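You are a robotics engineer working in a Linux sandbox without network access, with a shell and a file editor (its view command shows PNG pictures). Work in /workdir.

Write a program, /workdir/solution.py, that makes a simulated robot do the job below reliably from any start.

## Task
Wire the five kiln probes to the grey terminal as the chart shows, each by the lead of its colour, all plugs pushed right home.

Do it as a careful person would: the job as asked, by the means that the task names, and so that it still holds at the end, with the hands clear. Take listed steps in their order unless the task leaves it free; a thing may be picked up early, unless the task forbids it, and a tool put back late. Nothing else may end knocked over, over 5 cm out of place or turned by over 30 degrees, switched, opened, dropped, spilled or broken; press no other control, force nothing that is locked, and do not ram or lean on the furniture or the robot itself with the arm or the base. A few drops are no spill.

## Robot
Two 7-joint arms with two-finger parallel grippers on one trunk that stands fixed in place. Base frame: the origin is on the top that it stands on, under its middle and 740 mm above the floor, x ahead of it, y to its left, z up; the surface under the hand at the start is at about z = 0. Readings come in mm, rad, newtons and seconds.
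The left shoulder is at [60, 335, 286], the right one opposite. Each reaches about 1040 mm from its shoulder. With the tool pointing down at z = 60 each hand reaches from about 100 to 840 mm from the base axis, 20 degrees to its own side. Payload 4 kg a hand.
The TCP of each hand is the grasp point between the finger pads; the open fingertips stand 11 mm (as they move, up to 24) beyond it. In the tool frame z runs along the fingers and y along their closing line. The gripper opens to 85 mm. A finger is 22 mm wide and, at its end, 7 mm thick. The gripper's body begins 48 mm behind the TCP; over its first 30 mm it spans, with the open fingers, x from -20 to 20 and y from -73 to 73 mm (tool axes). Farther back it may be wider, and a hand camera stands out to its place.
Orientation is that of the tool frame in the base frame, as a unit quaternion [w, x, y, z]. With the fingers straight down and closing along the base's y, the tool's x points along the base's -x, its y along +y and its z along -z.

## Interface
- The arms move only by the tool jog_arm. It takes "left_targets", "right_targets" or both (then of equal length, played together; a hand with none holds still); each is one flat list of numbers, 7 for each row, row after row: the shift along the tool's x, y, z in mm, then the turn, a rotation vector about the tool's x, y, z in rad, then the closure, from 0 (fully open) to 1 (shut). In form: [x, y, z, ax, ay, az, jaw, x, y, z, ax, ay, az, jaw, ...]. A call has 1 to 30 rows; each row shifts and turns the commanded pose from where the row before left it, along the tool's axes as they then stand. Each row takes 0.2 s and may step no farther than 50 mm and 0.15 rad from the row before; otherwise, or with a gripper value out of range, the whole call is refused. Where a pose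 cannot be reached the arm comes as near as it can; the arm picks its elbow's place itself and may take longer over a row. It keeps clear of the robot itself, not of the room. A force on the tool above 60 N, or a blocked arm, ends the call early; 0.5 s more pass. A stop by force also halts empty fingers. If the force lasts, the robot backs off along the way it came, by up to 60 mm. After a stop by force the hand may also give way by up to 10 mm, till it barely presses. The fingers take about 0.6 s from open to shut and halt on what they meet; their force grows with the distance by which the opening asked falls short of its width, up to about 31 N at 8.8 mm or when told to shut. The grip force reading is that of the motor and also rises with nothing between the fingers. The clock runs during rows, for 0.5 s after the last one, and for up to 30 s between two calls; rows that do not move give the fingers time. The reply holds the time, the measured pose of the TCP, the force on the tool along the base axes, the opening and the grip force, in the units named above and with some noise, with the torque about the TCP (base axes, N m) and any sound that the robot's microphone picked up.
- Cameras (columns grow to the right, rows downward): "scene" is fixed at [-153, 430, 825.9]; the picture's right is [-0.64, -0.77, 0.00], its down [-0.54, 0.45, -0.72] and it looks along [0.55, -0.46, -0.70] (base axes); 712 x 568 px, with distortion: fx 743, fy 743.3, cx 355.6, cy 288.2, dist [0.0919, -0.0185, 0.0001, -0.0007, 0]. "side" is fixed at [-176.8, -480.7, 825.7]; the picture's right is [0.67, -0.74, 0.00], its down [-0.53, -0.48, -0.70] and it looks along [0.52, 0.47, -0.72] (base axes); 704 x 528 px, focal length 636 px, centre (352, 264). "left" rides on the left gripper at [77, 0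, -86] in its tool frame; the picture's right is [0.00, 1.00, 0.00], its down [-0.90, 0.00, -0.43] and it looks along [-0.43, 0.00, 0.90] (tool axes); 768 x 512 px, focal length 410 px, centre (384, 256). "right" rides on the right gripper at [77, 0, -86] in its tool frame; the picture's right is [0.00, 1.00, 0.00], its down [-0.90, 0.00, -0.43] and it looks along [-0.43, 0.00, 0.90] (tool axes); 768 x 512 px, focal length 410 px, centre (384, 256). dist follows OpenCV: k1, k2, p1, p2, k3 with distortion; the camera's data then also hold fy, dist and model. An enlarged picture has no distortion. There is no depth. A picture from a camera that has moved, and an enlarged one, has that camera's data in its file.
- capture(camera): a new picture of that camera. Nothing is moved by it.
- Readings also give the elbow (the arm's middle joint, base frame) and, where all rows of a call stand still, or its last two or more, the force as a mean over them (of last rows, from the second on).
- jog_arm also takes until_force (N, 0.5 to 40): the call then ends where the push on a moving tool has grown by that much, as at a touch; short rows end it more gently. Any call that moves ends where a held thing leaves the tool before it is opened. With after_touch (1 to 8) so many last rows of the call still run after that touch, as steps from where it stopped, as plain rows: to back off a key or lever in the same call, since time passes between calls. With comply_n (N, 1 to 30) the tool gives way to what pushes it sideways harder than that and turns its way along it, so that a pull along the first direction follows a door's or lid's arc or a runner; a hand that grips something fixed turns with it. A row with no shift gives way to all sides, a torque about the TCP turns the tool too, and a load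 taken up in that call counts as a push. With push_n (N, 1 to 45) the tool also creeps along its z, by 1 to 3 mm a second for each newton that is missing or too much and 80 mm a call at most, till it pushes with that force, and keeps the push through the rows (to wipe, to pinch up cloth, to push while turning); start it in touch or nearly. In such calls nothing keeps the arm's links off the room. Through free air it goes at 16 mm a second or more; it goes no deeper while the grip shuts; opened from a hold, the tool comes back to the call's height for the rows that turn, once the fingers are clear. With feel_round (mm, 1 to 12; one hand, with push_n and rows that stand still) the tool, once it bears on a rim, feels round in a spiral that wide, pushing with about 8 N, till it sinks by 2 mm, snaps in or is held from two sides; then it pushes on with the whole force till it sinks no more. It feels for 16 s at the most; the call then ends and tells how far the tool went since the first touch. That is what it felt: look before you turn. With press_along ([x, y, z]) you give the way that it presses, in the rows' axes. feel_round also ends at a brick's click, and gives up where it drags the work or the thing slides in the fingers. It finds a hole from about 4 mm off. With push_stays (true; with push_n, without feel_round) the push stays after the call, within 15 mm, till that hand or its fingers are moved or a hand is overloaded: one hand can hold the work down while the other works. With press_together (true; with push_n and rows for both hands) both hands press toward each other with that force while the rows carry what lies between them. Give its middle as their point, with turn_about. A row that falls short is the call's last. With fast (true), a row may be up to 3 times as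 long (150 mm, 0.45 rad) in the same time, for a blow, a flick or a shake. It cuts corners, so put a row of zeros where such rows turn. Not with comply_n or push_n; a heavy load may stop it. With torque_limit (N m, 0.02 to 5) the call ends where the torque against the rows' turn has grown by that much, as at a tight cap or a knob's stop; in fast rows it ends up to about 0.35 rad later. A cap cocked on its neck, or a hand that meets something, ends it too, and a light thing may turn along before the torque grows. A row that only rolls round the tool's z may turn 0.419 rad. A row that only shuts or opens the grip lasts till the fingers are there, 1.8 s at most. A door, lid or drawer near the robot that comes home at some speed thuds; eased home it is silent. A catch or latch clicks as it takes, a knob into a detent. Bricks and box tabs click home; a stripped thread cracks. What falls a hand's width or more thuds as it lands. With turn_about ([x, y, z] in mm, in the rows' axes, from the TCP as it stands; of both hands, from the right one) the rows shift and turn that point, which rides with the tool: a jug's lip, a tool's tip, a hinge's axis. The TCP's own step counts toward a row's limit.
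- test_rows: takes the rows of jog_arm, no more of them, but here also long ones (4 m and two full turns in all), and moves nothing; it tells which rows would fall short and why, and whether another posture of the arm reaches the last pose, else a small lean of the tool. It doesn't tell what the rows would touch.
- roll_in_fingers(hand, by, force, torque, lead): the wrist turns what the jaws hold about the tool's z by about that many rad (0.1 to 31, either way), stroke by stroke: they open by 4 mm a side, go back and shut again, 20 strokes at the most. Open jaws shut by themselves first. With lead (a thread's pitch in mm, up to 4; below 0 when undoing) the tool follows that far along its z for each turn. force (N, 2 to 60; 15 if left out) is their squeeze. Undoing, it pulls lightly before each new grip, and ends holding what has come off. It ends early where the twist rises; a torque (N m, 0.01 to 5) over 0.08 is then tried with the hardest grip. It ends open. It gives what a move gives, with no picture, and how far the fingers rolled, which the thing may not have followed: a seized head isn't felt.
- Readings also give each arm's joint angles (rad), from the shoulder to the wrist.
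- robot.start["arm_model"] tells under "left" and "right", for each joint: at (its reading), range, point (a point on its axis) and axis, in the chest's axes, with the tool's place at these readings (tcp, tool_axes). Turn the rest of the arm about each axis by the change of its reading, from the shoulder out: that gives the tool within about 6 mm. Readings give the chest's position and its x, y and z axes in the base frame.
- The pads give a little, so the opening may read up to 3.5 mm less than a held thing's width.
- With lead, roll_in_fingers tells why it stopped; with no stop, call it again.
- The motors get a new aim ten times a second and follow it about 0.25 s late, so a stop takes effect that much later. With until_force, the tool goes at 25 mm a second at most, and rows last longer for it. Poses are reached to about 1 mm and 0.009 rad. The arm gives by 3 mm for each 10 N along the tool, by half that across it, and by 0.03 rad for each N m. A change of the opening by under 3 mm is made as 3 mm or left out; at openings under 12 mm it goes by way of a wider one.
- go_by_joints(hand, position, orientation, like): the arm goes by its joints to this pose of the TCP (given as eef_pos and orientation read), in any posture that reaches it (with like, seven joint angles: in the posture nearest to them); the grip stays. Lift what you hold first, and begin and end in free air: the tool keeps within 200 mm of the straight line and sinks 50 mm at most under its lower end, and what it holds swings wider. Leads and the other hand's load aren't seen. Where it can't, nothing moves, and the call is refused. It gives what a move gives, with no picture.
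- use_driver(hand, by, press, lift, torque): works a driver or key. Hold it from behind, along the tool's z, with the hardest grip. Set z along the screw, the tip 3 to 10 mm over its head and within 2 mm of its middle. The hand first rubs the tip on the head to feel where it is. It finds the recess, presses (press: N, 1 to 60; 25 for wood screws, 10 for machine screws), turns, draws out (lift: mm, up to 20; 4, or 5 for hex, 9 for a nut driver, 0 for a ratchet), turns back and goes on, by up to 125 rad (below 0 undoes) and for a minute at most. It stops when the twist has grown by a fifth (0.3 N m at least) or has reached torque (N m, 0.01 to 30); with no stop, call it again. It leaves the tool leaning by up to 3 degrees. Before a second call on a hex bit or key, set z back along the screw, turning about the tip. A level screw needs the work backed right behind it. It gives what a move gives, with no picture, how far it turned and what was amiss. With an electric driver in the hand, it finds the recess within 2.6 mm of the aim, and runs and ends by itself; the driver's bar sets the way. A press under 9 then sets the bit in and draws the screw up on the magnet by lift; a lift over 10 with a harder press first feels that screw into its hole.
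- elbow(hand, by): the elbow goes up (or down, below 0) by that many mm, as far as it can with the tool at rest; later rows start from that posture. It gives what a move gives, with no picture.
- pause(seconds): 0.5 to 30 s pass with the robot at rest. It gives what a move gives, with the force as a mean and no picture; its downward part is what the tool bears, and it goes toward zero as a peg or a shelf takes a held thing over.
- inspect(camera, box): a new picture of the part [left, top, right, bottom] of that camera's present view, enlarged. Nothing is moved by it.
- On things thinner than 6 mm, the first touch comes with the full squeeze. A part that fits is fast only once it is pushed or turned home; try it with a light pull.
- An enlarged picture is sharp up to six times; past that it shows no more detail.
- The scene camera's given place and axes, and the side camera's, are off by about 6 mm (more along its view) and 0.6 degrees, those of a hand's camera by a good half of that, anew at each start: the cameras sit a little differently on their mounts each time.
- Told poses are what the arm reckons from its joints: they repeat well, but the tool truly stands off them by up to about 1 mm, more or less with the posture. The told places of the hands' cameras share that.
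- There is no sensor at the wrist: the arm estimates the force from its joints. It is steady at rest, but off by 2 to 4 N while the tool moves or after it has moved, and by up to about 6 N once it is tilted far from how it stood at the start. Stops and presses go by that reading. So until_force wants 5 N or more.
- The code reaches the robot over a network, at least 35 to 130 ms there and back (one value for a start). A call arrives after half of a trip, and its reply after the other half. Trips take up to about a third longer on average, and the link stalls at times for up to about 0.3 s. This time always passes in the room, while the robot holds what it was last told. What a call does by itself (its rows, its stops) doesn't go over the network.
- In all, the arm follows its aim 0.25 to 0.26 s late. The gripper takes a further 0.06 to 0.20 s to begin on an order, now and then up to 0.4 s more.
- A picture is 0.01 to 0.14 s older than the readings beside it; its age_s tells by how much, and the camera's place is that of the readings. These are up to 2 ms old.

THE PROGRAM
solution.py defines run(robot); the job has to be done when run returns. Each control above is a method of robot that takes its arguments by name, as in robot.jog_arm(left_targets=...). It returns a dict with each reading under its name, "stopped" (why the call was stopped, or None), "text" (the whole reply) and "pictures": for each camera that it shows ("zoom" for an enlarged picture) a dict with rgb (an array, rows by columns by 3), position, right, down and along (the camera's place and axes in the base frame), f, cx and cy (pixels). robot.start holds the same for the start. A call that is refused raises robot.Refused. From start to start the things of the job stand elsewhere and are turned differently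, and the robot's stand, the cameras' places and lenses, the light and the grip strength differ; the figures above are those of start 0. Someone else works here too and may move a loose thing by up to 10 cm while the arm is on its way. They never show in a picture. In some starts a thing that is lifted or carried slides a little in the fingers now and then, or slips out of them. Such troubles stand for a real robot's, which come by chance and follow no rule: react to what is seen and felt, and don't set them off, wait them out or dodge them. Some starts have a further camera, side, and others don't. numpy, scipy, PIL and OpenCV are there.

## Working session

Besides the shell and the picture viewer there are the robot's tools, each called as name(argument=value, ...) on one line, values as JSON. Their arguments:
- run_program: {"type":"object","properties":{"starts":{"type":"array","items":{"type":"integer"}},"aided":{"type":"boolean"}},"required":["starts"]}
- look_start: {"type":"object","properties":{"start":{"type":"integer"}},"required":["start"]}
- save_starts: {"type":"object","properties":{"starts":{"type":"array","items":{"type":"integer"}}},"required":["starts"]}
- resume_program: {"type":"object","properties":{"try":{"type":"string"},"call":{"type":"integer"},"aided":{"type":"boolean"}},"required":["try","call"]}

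Start 0 reads:
time_s: 0.0
left_eef_pos: [422.8, 180.6, 351.0]
left_orientation: [0.0, 0.0, 1.0, 0.0]
left_force: [0.0, 0.0, 0.0]
left_torque: [0.0, 0.0, 0.0]
left_opening: 85.1
left_grasp_force: 0.0
left_joint angles: [-0.08, 0.241, -0.607, 1.487, 0.138, 1.456, 2.613]
left_elbow: [156.0, 344.1, 695.1]
right_eef_pos: [414.5, -198.9, 373.1]
right_orientation: [0.0, 0.0, 1.0, 0.0]
right_force: [0.0, 0.0, 0.0]
right_torque: [0.0, 0.0, 0.0]
right_opening: 85.1
right_grasp_force: 0.0
right_joint angles: [-0.52, 0.37, -1.262, 1.454, 0.353, 1.571, 2.421]
right_elbow: [182.1, -411.0, 680.1]
chest position: [-0.1, -0.1, 285.8]
chest axes: [[1.0, -0.0002, 0.0], [0.0002, 1.0, 0.0], [0.0, 0.0, 1.0]]
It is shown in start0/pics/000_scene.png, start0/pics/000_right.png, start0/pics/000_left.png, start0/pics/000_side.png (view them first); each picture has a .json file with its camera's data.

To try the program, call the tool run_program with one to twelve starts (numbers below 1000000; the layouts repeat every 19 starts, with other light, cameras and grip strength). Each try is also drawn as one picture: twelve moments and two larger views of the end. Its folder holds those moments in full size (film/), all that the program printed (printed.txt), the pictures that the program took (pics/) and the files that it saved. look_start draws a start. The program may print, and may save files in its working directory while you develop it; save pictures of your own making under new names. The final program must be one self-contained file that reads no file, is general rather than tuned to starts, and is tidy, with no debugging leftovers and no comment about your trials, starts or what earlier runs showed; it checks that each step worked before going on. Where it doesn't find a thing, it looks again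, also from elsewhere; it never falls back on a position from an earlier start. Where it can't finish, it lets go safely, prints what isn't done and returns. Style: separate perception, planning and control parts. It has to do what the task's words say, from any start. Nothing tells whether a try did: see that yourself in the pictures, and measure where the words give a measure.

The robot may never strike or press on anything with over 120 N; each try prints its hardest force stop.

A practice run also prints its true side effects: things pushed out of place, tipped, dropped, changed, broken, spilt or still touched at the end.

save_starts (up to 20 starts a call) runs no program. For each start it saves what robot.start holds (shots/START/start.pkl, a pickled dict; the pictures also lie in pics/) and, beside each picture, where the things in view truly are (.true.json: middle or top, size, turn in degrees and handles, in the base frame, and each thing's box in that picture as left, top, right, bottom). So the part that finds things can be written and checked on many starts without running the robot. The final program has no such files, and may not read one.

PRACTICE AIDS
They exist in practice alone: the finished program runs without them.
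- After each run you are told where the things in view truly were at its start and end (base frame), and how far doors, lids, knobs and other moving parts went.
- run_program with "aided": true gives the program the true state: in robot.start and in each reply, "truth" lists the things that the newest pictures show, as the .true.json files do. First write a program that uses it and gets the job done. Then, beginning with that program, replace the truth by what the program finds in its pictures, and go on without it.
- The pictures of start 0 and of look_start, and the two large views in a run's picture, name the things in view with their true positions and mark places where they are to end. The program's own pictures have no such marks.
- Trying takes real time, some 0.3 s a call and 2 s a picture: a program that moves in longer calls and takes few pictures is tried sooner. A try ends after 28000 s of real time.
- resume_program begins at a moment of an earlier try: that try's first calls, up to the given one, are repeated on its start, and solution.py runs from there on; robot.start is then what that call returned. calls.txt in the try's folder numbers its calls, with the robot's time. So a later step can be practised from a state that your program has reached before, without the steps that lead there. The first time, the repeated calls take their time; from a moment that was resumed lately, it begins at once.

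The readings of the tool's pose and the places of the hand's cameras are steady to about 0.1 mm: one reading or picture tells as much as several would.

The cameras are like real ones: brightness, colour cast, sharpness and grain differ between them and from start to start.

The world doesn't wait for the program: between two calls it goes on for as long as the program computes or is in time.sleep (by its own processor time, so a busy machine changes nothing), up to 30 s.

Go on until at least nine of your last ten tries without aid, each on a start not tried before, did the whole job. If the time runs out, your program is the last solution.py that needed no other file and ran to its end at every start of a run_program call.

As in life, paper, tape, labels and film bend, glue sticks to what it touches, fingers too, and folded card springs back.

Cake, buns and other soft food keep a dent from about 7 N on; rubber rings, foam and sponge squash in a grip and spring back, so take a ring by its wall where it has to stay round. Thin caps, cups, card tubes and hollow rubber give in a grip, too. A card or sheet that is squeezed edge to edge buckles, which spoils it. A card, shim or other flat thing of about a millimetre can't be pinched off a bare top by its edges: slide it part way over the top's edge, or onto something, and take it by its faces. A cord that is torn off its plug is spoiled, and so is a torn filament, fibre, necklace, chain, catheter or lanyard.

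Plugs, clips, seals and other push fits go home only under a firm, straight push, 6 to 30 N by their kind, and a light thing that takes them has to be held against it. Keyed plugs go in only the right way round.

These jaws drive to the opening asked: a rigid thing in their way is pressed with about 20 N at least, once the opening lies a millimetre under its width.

```bash
cd /workdir; ls -laR . | head -50; cat start0/pics/*.json
```

```text
.:
total 16
drwxr-xr-x  4 agent agent 4096 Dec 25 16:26 .
drwxr-xr-x 22 root  root  4096 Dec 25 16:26 ..
drwxr-xr-x  2 agent agent 4096 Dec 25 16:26 pics
drwxr-xr-x  3 agent agent 4096 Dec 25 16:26 start0

./pics:
total 8
drwxr-xr-x 2 agent agent 4096 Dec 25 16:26 .
drwxr-xr-x 4 agent agent 4096 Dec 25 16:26 ..

./start0:
total 12
drwxr-xr-x 3 agent agent 4096 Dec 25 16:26 .
drwxr-xr-x 4 agent agent 4096 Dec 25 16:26 ..
drwxr-xr-x 2 agent agent 4096 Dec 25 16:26 pics

./start0/pics:
total 2028
drwxr-xr-x 2 agent agent   4096 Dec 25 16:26 .
drwxr-xr-x 3 agent agent   4096 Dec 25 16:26 ..
-rw-r--r-- 1 agent agent    193 Jan  1  1970 000_left.json
-rw-r--r-- 1 agent agent 397287 Jan  1  1970 000_left.png
-rw-r--r-- 1 agent agent    193 Jan  1  1970 000_right.json
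-rw-r--r-- 1 agent agent 510401 Jan  1  1970 000_right.png
-rw-r--r-- 1 agent agent    276 Jan  1  1970 000_scene.json
-rw-r--r-- 1 agent agent 557181 Jan  1  1970 000_scene.png
-rw-r--r-- 1 agent agent    196 Jan  1  1970 000_side.json
-rw-r--r-- 1 agent agent 579121 Jan  1  1970 000_side.png
{"position": [345.7, 180.7, 436.7], "right": [-0.0007, 1.0, -0.0009], "down": [0.9034, 0.001, 0.4288], "along": [0.4288, -0.0005, -0.9034], "f": 409.6, "cx": 384.0, "cy": 256.0, "age_s": 0.032}{"position": [337.6, -198.5, 458.7], "right": [-0.0005, 1.0, 0.0002], "down": [0.9033, 0.0004, 0.4291], "along": [0.4291, 0.0004, -0.9033], "f": 409.6, "cx": 384.0, "cy": 256.0, "age_s": 0.028}{"position": [-153.0, 430.0, 825.9], "right": [-0.6392, -0.7691, 0.0], "down": [-0.5359, 0.4454, -0.7172], "along": [0.5516, -0.4584, -0.6968], "f": 743.0, "cx": 355.6, "cy": 288.2, "fy": 743.3, "dist": [0.0919, -0.0185, 0.0001, -0.0007, 0], "model": "radial", "age_s": 0.037}{"position": [-176.8, -480.7, 825.7], "right": [0.6691, -0.7432, 0.0], "down": [-0.5337, -0.4804, -0.696], "along": [0.5172, 0.4657, -0.7181], "f": 636.4, "cx": 352.0, "cy": 264.0, "age_s": 0.028}
```

View /workdir/start0/pics/000_scene.png

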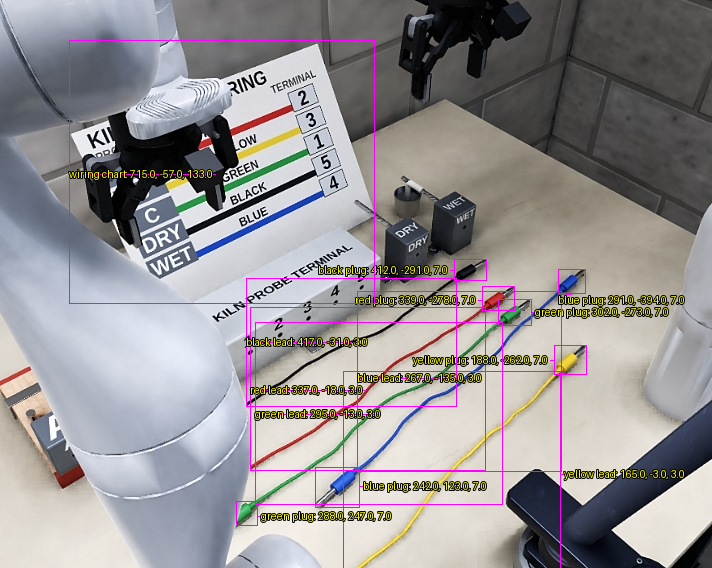

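View /workdir/start0/pics/000_right.png

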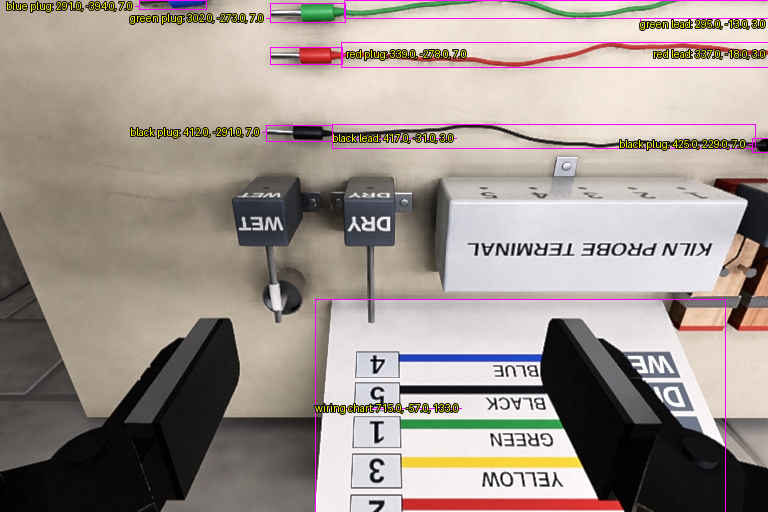

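View /workdir/start0/pics/000_left.png

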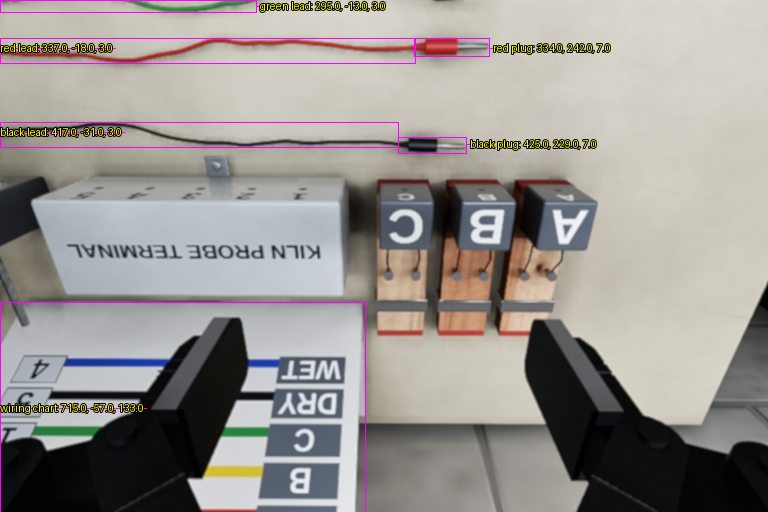

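View /workdir/start0/pics/000_side.png

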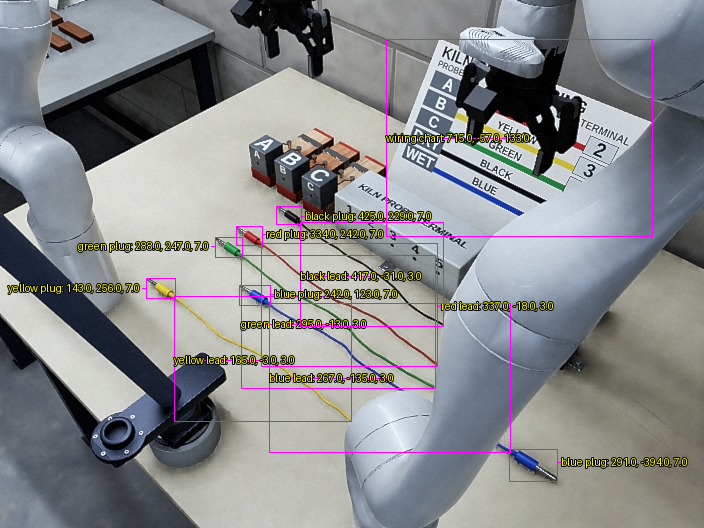

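save_starts(starts=[0,1,2,3,4,5,6,7,8,9,10,11,12,13,14,15,16,17,18])

```text
shots/0: start.pkl, pics/000_scene.true.json, pics/000_right.true.json, pics/000_left.true.json, pics/000_side.true.json
shots/1: start.pkl, pics/000_scene.true.json, pics/000_right.true.json, pics/000_left.true.json, pics/000_side.true.json
shots/2: start.pkl, pics/000_scene.true.json, pics/000_right.true.json, pics/000_left.true.json, pics/000_side.true.json
shots/3: start.pkl, pics/000_scene.true.json, pics/000_right.true.json, pics/000_left.true.json, pics/000_side.true.json
shots/4: start.pkl, pics/000_scene.true.json, pics/000_right.true.json, pics/000_left.true.json, pics/000_side.true.json
shots/5: start.pkl, pics/000_scene.true.json, pics/000_right.true.json, pics/000_left.true.json, pics/000_side.true.json
shots/6: start.pkl, pics/000_scene.true.json, pics/000_right.true.json, pics/000_left.true.json, pics/000_side.true.json
shots/7: start.pkl, pics/000_scene.true.json, pics/000_right.true.json, pics/000_left.true.json, pics/000_side.true.json
shots/8: start.pkl, pics/000_scene.true.json, pics/000_right.true.json, pics/000_left.true.json, pics/000_side.true.json
shots/9: start.pkl, pics/000_scene.true.json, pics/000_right.true.json, pics/000_left.true.json, pics/000_side.true.json
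shots/10: start.pkl, pics/000_scene.true.json, pics/000_right.true.json, pics/000_left.true.json, pics/000_side.true.json
shots/11: start.pkl, pics/000_scene.true.json, pics/000_right.true.json, pics/000_left.true.json, pics/000_side.true.json
shots/12: start.pkl, pics/000_scene.true.json, pics/000_right.true.json, pics/000_left.true.json, pics/000_side.true.json
shots/13: start.pkl, pics/000_scene.true.json, pics/000_right.true.json, pics/000_left.true.json, pics/000_side.true.json
shots/14: start.pkl, pics/000_scene.true.json, pics/000_right.true.json, pics/000_left.true.json, pics/000_side.true.json
shots/15: start.pkl, pics/000_scene.true.json, pics/000_right.true.json, pics/000_left.true.json, pics/000_side.true.json
shots/16: start.pkl, pics/000_scene.true.json, pics/000_right.true.json, pics/000_left.true.json, pics/000_side.true.json
shots/17: start.pkl, pics/000_scene.true.json, pics/000_right.true.json, pics/000_left.true.json, pics/000_side.true.json
shots/18: start.pkl, pics/000_scene.true.json, pics/000_right.true.json, pics/000_left.true.json, pics/000_side.true.json
```

```bash
cd /workdir; nproc; free -g; python3 -V; python3 -c "import cv2, scipy, numpy, PIL; print(cv2.__version__, scipy.__version__, numpy.__version__, PIL.__version__)"; pip list 2>/dev/null; fc-list | head -30
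```

```text
2
               total        used        free      shared  buff/cache   available
Mem:               3           0           3           0           0           3
Swap:              0           0           0
Python 3.13.15
4.12.0 1.16.1 2.3.5 12.3.0bash: fc-list: command not found
```

```bash
cd /workdir; mkdir -p view; cat > mont.py <<'E'
import sys, cv2, numpy as np
def mont(files, cols, out, scale=1.0):
    ims=[cv2.imread(f) if isinstance(f,str) else f for f in files]
    ims=[cv2.resize(i,None,fx=scale,fy=scale,interpolation=cv2.INTER_AREA if scale<1 else cv2.INTER_CUBIC) for i in ims]
    h=max(i.shape[0] for i in ims); w=max(i.shape[1] for i in ims)
    rows=(len(ims)+cols-1)//cols
    M=np.zeros((rows*h,cols*w,3),np.uint8)
    for k,i in enumerate(ims):
        M[k//cols*h:k//cols*h+i.shape[0],k%cols*w:k%cols*w+i.shape[1]]=i
    cv2.imwrite(out,M)
if __name__=='__main__':
    mont(sys.argv[4:],int(sys.argv[2]),sys.argv[1],float(sys.argv[3]))
E
python3 mont.py view/a.png 3 0.9 shots/{1,2,3,4,5,6}/pics/000_scene.png; python3 mont.py view/b.png 3 0.9 shots/{7,8,9,10,11,12}/pics/000_scene.png;  python3 mont.py view/c.png 3 0.9 shots/{13,14,15,16,17,18}/pics/000_scene.png
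```

```text
(no output)
```

View /workdir/view/a.png

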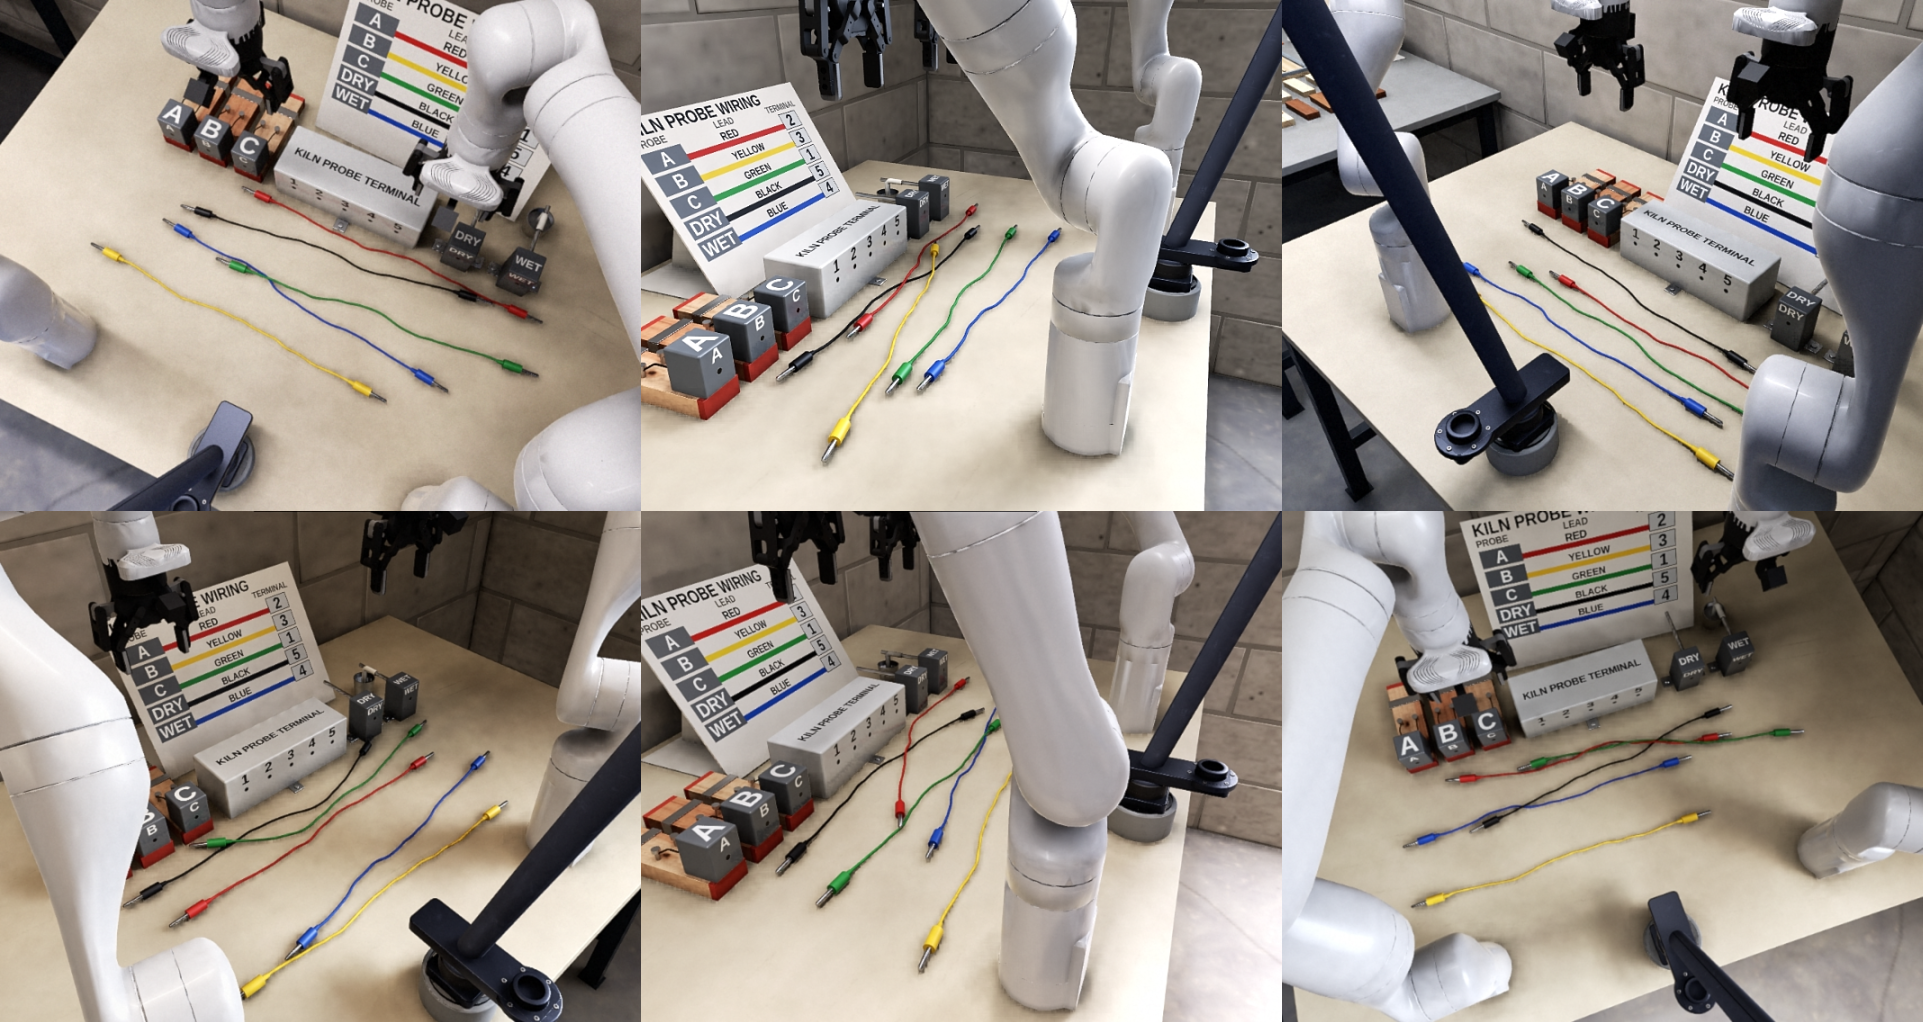

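View /workdir/view/b.png

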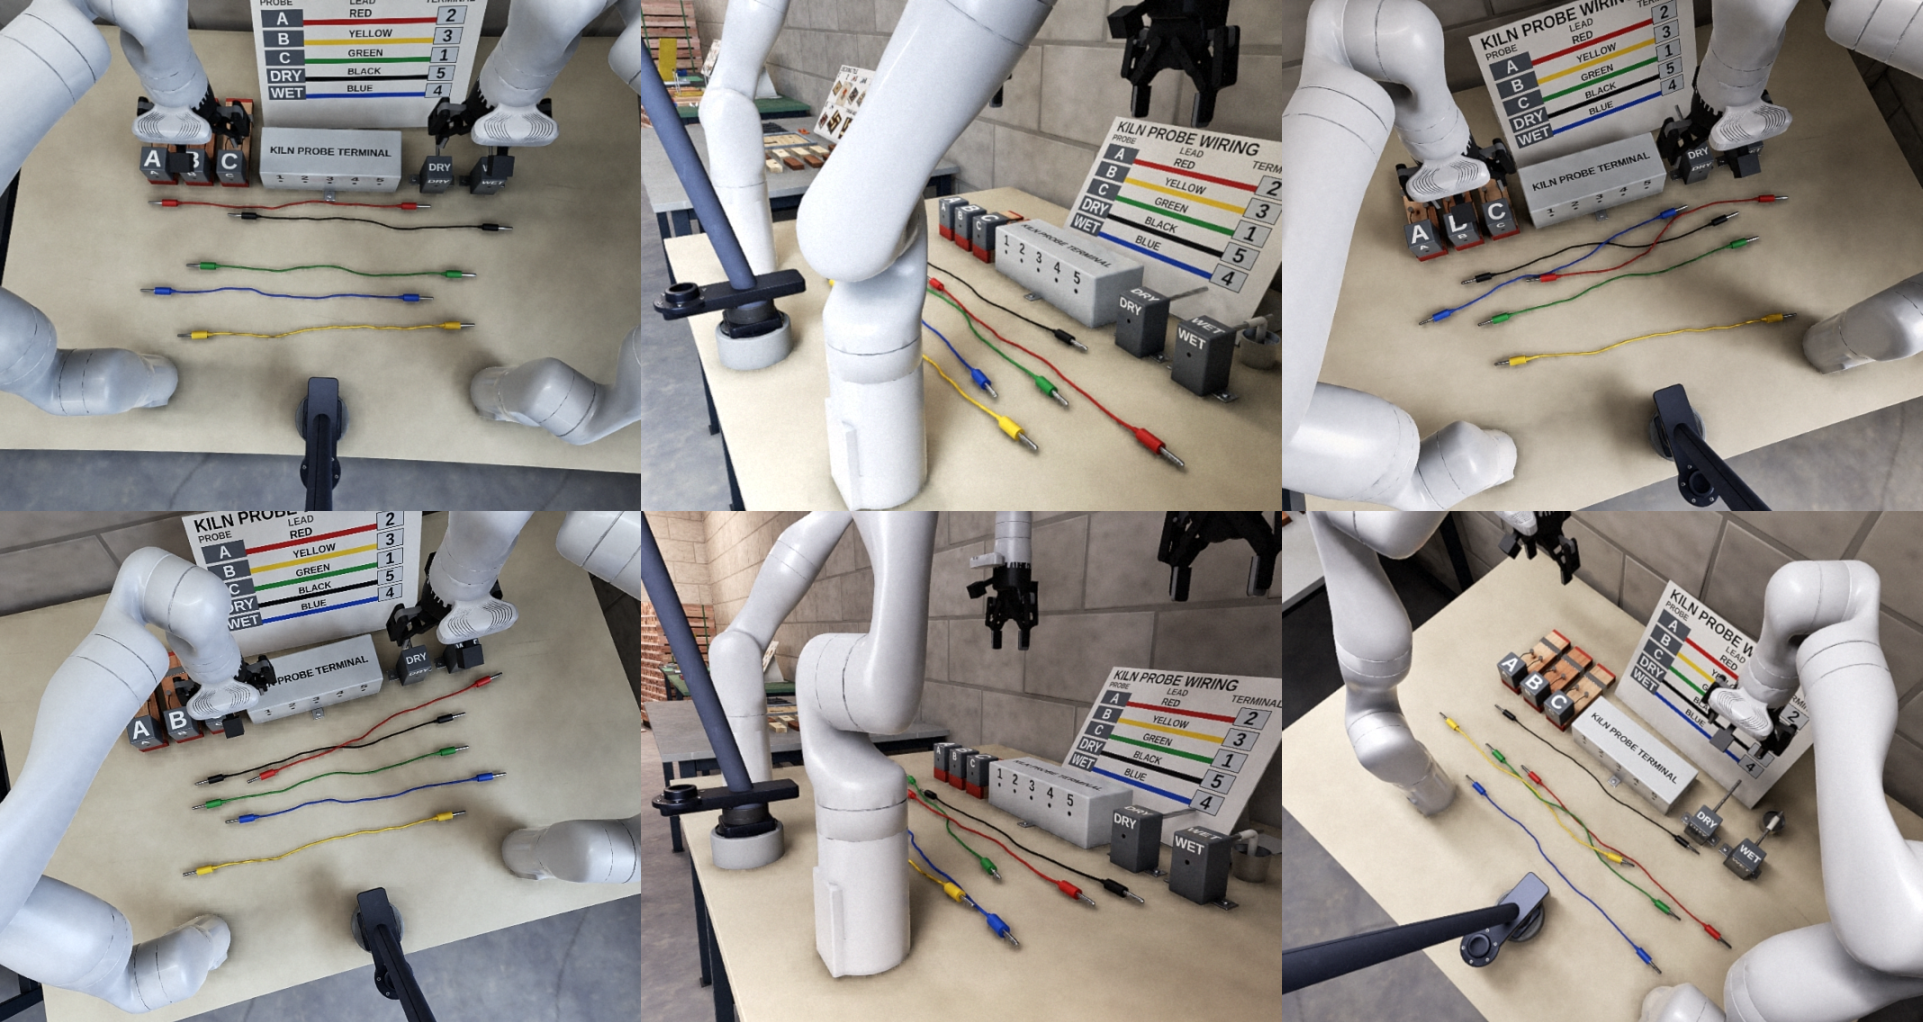

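View /workdir/view/c.png

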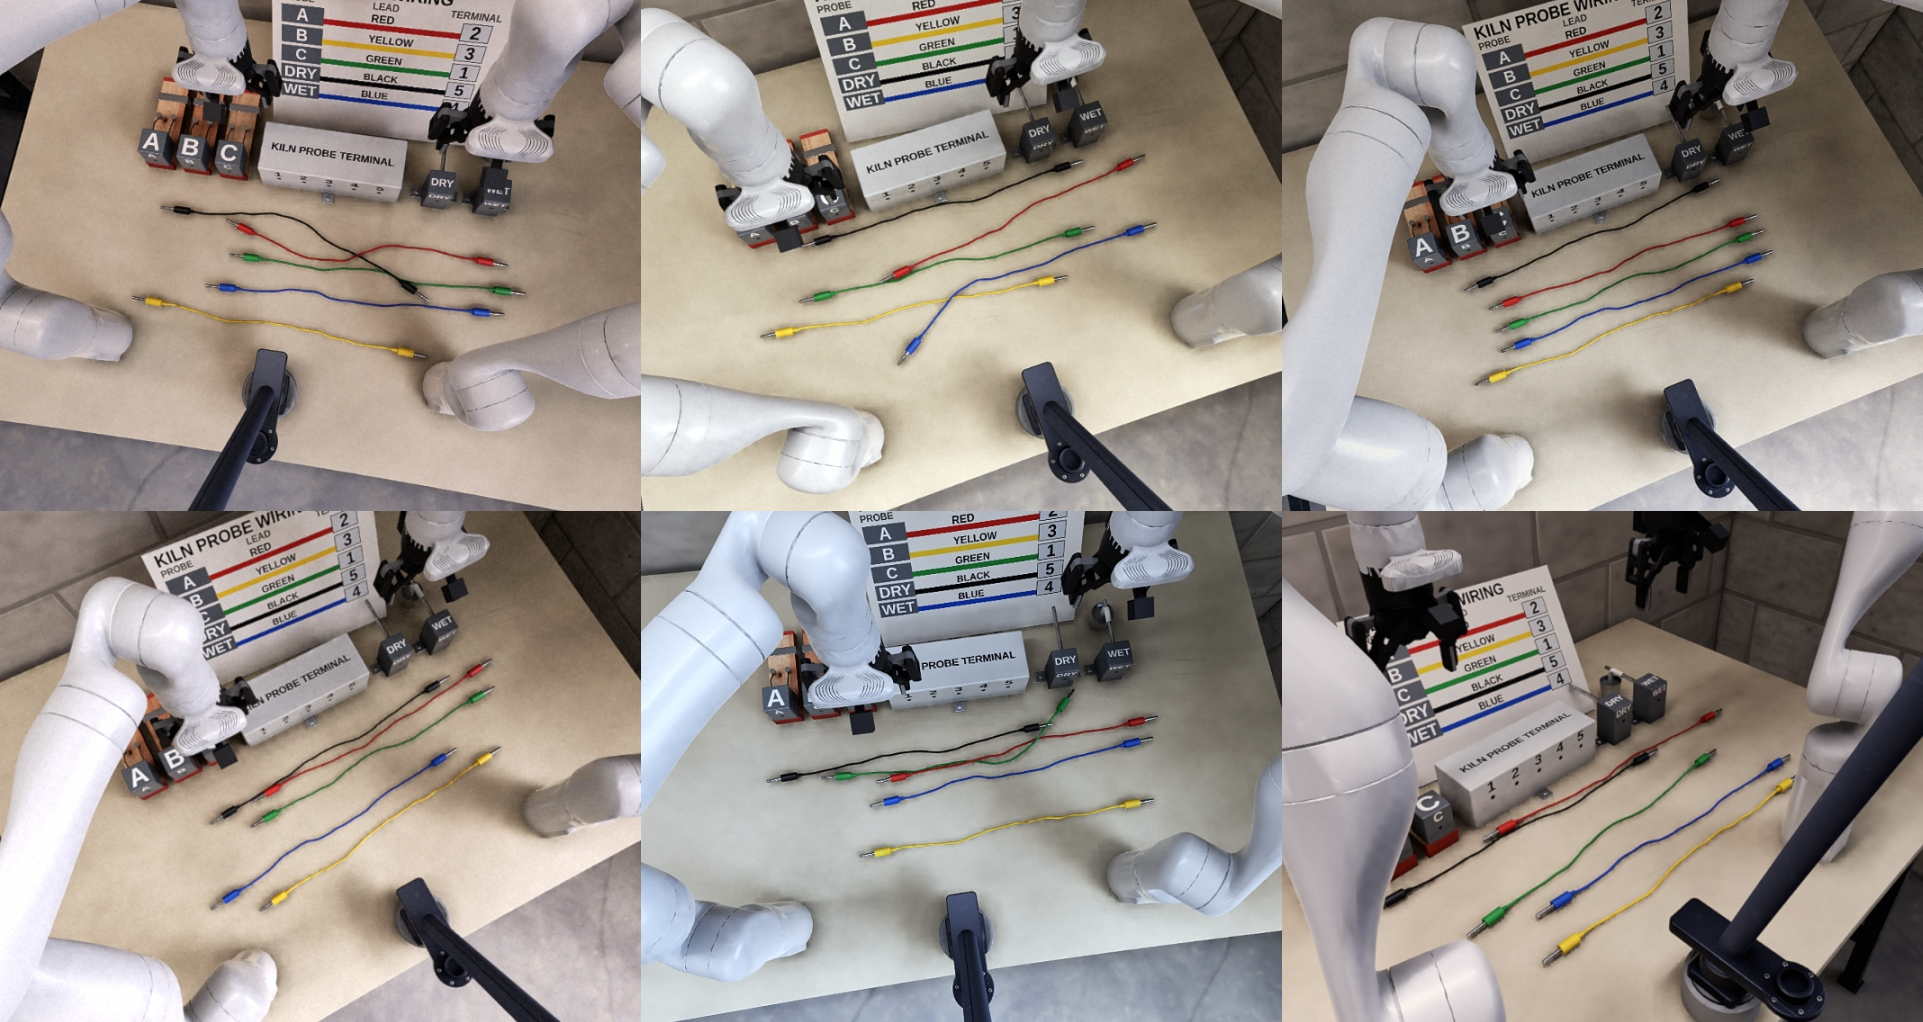

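```bash
cd /workdir; python3 - <<'E'
import json,glob,pickle
for s in range(19):
    T={}
    for f in glob.glob(f'shots/{s}/pics/*.true.json'):
        for t in json.load(open(f))['things']:
            T[(t['name'],tuple(t['centre']))]=t
    st=pickle.load(open(f'shots/{s}/start.pkl','rb'))
    print('---',s,st['left_eef_pos'],st['right_eef_pos'],st['left_orientation'],st['chest position'],list(st['pictures']), [round(st['pictures'][k]['f']) for k in ('left','right')], st['pictures']['left']['rgb'].shape, st['pictures']['left'].get('dist'))
    print('  '.join(f"{k[0][:3]}{tuple(int(x) for x in k[1])}y{int(t['yaw'])}t{t['tilt']}" for k,t in sorted(T.items()) if 'lead' not in k[0]))
E
python3 mont.py view/a.png 3 0.85 shots/{1,2,3}/pics/000_left.png shots/{1,2,3}/pics/000_right.png  shots/{4,5,6}/pics/000_left.png
```

```text
--- 0 [422.8, 180.6, 351.0] [414.5, -198.9, 373.1] [0.0, 0.0, 1.0, 0.0] [-0.1, -0.1, 285.8] ['scene', 'right', 'left', 'side'] [410, 410] (512, 768, 3) None
bla(412, -291, 7)y-1t90  bla(425, 229, 7)y178t90  blu(242, 123, 7)y6t90  blu(291, -394, 7)y-175t90  gre(288, 247, 7)y-179t90  gre(302, -273, 7)y2t90  red(334, 242, 7)y1t90  red(339, -278, 7)y-180t90  wir(715, -57, 133)y-90t0  yel(143, 256, 7)y-176t90  yel(188, -262, 7)y5t90
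--- 1 [432.8, 155.2, 333.3] [430.8, -162.6, 288.0] [0.0, 0.0, 1.0, 0.0] [0.1, -0.1, 285.7] ['scene', 'right', 'left', 'side'] [410, 410] (512, 768, 3) None
bla(359, 249, 7)y-174t90  bla(421, -268, 7)y7t90  blu(254, -252, 7)y173t90  blu(313, 264, 7)y-6t90  gre(293, 140, 8)y-7t88  gre(337, -377, 7)y-176t90  red(430, -355, 7)y179t90  red(437, 165, 7)y0t90  wir(700, -81, 133)y-94t0  yel(193, -166, 7)y-2t90  yel(219, 353, 7)y177t90
--- 2 [356.4, 290.8, 356.6] [376.1, -9.1, 347.8] [0.0, 0.0, 1.0, 0.0] [-0.0, -0.0, 285.7] ['scene', 'right', 'left', 'side'] [410, 410] (512, 768, 3) None
bla(373, -154, 7)y-3t90  bla(426, 360, 7)y174t90  blu(218, -204, 7)y175t90  blu(256, 315, 7)y-4t90  gre(291, 335, 7)y-179t90  gre(301, -185, 7)y2t90  red(400, 243, 7)y179t90  red(418, -274, 7)y2t90  wir(714, 55, 133)y-90t0  yel(305, 458, 7)y-170t90  yel(410, -50, 8)y12t89
--- 3 [402.7, 221.2, 317.1] [357.8, -115.2, 365.2] [0.001, 0.002, 1.0, 0.001] [0.1, 0.0, 285.9] ['scene', 'right', 'left', 'side'] [410, 410] (512, 768, 3) None
bla(328, -140, 7)y-2t90  bla(355, 379, 7)y177t90  blu(183, 370, 7)y3t90  blu(208, -149, 7)y-178t90  gre(246, -230, 7)y0t90  gre(246, 290, 7)y179t90  red(279, 211, 7)y2t90  red(295, -308, 7)y-179t90  wir(646, 4, 133)y-93t0  yel(142, 309, 7)y-180t90  yel(150, -211, 7)y1t90
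--- 4 [537.8, 75.9, 304.5] [378.1, -261.2, 372.7] [0.0, 0.0, 1.0, 0.0] [0.0, -0.1, 285.8] ['scene', 'right', 'left', 'side'] [410, 410] (512, 768, 3) None
bla(411, 227, 7)y178t90  bla(444, -281, 7)y23t90  blu(187, 106, 7)y9t90  blu(266, -408, 7)y-172t90  gre(416, -398, 7)y10t90  gre(432, 98, 7)y146t90  red(336, 195, 7)y1t90  red(340, -325, 7)y180t90  wir(714, -145, 133)y-90t0  yel(165, -314, 7)y-1t90  yel(182, 205, 7)y178t90
--- 5 [429.9, 163.7, 345.7] [503.0, -208.3, 278.2] [0.0, 0.0, 1.0, 0.001] [0.1, -0.0, 285.9] ['scene', 'right', 'left', 'side'] [410, 410] (512, 768, 3) None
bla(358, -229, 7)y154t90  bla(423, 280, 7)y2t90  blu(258, 177, 7)y9t90  blu(332, -337, 7)y-172t90  gre(296, -209, 8)y-26t89  gre(339, 309, 7)y175t90  red(335, 133, 7)y-153t90  red(433, -364, 7)y-5t90  wir(714, -45, 133)y-90t0  yel(185, 347, 7)y-176t90  yel(227, -171, 7)y5t90
--- 6 [419.8, 187.8, 350.6] [483.0, -249.8, 317.4] [0.001, 0.001, 1.0, 0.0] [-0.0, -0.2, 285.8] ['scene', 'right', 'left', 'side'] [410, 410] (512, 768, 3) None
bla(313, 263, 8)y-3t88  bla(390, -251, 7)y-177t90  blu(316, -131, 7)y179t90  blu(322, 388, 7)y2t90  gre(302, -366, 7)y-15t90  gre(402, 142, 7)y-179t90  red(340, -226, 7)y172t90  red(417, 283, 7)y-12t90  wir(704, -76, 133)y-93t0  yel(198, -124, 7)y0t90  yel(207, 396, 7)y179t90
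--- 7 [419.0, 189.7, 327.2] [411.7, -204.6, 362.2] [0.0, 0.0, 1.0, 0.0] [-0.1, -0.2, 285.9] ['scene', 'right', 'left', 'side'] [410, 410] (512, 768, 3) None
bla(388, -343, 7)y-1t90  bla(397, 177, 7)y178t90  blu(233, 339, 7)y1t90  blu(236, -181, 7)y180t90  gre(287, -267, 7)y0t90  gre(288, 253, 7)y179t90  red(419, 343, 7)y2t90  red(430, -177, 7)y-179t90  wir(700, -60, 133)y-87t0  yel(148, 258, 7)y-176t90  yel(184, -261, 7)y5t90
--- 8 [445.1, 114.8, 318.7] [456.5, -296.0, 340.8] [0.0, 0.001, 1.0, -0.001] [-0.0, 0.0, 285.6] ['scene', 'right', 'left', 'side'] [410, 410] (512, 768, 3) None
bla(345, 309, 7)y-174t90  bla(404, -208, 7)y7t90  blu(236, -243, 7)y175t90  blu(274, 275, 7)y-4t90  gre(301, -299, 7)y-1t90  gre(315, 220, 7)y178t90  red(324, 79, 7)y2t90  red(338, -441, 7)y-179t90  wir(692, -119, 133)y-88t0  yel(169, 170, 7)y-175t90  yel(217, -348, 7)y6t90
--- 9 [408.9, 210.1, 339.0] [354.1, -127.4, 368.8] [0.0, 0.0, 1.0, 0.0] [-0.2, -0.1, 285.9] ['scene', 'right', 'left', 'side'] [410, 410] (512, 768, 3) None
bla(363, -238, 7)y7t90  bla(390, 276, 7)y178t90  blu(339, 370, 7)y7t90  blu(410, -143, 7)y-175t90  gre(299, 264, 7)y180t90  gre(303, -256, 7)y1t90  red(352, 152, 7)y-9t90  red(376, -347, 7)y165t90  wir(692, -64, 133)y-85t0  yel(139, -264, 7)y-7t90  yel(211, 251, 7)y171t90
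--- 10 [437.6, 141.8, 279.3] [426.2, -172.2, 355.8] [0.0, 0.0, 1.0, 0.0] [0.1, -0.1, 285.7] ['scene', 'right', 'left', 'side'] [410, 410] (512, 768, 3) None
bla(366, -267, 7)y1t90  bla(366, 253, 7)y180t90  blu(225, -308, 7)y174t90  blu(270, 210, 7)y-4t90  gre(297, -252, 7)y-2t90  gre(317, 268, 7)y177t90  red(347, 147, 7)y7t90  red(425, -367, 7)y-172t90  wir(698, -55, 133)y-93t0  yel(169, -205, 7)y-2t90  yel(191, 315, 7)y177t90
--- 11 [536.2, 86.9, 313.6] [447.1, -423.8, 380.6] [0.001, 0.0, 1.0, -0.001] [0.0, 0.1, 285.8] ['scene', 'right', 'left', 'side'] [410, 410] (512, 768, 3) None
bla(377, 142, 7)y-179t90  bla(393, -378, 7)y2t90  blu(202, -380, 7)y173t90  blu(261, 137, 7)y-6t90  gre(282, -238, 7)y-12t90  gre(396, 269, 7)y167t90  red(336, -353, 7)y179t90  red(343, 166, 7)y-3t90  wir(691, -180, 133)y-96t0  yel(189, 236, 7)y-179t90  yel(202, -283, 7)y2t90
--- 12 [507.8, 368.1, 306.6] [444.7, -118.0, 327.3] [0.001, 0.0, 1.0, -0.001] [-0.2, 0.0, 285.8] ['scene', 'right', 'left', 'side'] [410, 410] (512, 768, 3) None
bla(307, 357, 7)y-177t90  bla(340, -162, 7)y4t90  blu(108, -246, 7)y177t90  blu(133, 274, 7)y-2t90  gre(206, -215, 7)y-175t90  gre(217, 299, 7)y-3t90  red(234, -320, 7)y1t90  red(234, 199, 7)y178t90  wir(606, -15, 133)y-93t0  yel(202, 438, 7)y-2t90  yel(219, -77, 8)y-153t89
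--- 13 [448.2, 103.3, 294.0] [379.9, -258.9, 363.9] [0.0, 0.001, 1.0, 0.0] [-0.1, -0.1, 285.7] ['scene', 'right', 'left', 'side'] [410, 410] (512, 768, 3) None
bla(234, -246, 8)y155t90  bla(328, 250, 7)y1t90  blu(183, 129, 7)y4t90  blu(212, -390, 7)y-177t90  gre(251, 94, 7)y-180t90  gre(260, -426, 7)y1t90  red(311, 116, 7)y-17t90  red(313, -388, 7)y177t90  wir(646, -120, 133)y-89t0  yel(112, -254, 7)y-2t90  yel(136, 266, 7)y177t90
--- 14 [373.3, 268.3, 337.0] [447.6, -106.6, 316.6] [-0.001, 0.001, 1.0, -0.001] [-0.1, -0.1, 285.8] ['scene', 'right', 'left', 'side'] [410, 410] (512, 768, 3) None
bla(429, -215, 7)y0t90  bla(435, 305, 7)y179t90  blu(177, 198, 7)y34t90  blu(259, -300, 7)y-180t90  gre(293, -185, 7)y-3t90  gre(328, 334, 7)y176t90  red(323, 179, 7)y8t90  red(395, -336, 7)y-173t90  wir(693, -27, 133)y-96t0  yel(218, -99, 7)y-7t90  yel(285, 417, 7)y172t90
--- 15 [420.5, 186.0, 309.8] [424.4, -177.9, 334.6] [0.0, 0.0, 1.0, 0.0] [-0.1, 0.0, 285.8] ['scene', 'right', 'left', 'side'] [410, 410] (512, 768, 3) None
bla(398, 281, 7)y-177t90  bla(433, -238, 7)y4t90  blu(247, -272, 7)y179t90  blu(253, 248, 7)y0t90  gre(294, 246, 7)y180t90  gre(295, -274, 7)y1t90  red(331, -275, 7)y178t90  red(342, 245, 7)y-1t90  wir(709, -75, 133)y-92t0  yel(206, -207, 7)y0t90  yel(211, 313, 7)y179t90
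--- 16 [425.6, 172.0, 307.0] [496.6, -220.4, 284.0] [-0.001, 0.0, 1.0, 0.0] [0.1, -0.0, 285.9] ['scene', 'right', 'left', 'side'] [410, 410] (512, 768, 3) None
bla(357, 246, 7)y-176t90  bla(397, -273, 7)y5t90  blu(207, 314, 7)y6t90  blu(253, -204, 7)y-175t90  gre(311, 176, 7)y-178t90  gre(332, -343, 7)y3t90  red(356, 150, 7)y4t90  red(386, -369, 7)y-174t90  wir(695, -55, 133)y-94t0  yel(160, 232, 7)y-175t90  yel(212, -285, 7)y6t90
--- 17 [366.1, 87.1, 358.8] [470.7, -271.9, 342.4] [0.0, 0.0, 1.0, 0.0] [0.1, -0.1, 285.9] ['scene', 'right', 'left', 'side'] [410, 410] (512, 768, 3) None
bla(346, 319, 7)y-177t90  bla(381, -200, 7)y4t90  blu(268, 122, 7)y6t90  blu(322, -395, 7)y-175t90  gre(334, 211, 7)y-2t90  gre(427, -269, 8)y-95t83  red(315, 104, 7)y5t90  red(364, -414, 7)y-175t90  wir(700, -109, 133)y-89t0  yel(171, 150, 7)y-177t90  yel(199, -369, 7)y4t90
--- 18 [450.7, 89.1, 317.3] [360.7, -283.8, 341.2] [0.0, 0.0, 1.0, 0.0] [0.0, -0.2, 285.7] ['scene', 'right', 'left', 'side'] [410, 410] (512, 768, 3) None
bla(390, -301, 7)y-3t90  bla(426, 218, 7)y176t90  blu(202, -464, 7)y174t90  blu(250, 54, 7)y-5t90  gre(296, 140, 7)y-179t90  gre(308, -379, 7)y2t90  red(387, -504, 7)y175t90  red(427, 14, 7)y-4t90  wir(694, -156, 133)y-96t0  yel(158, -423, 7)y-3t90  yel(188, 96, 7)y176t90
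```

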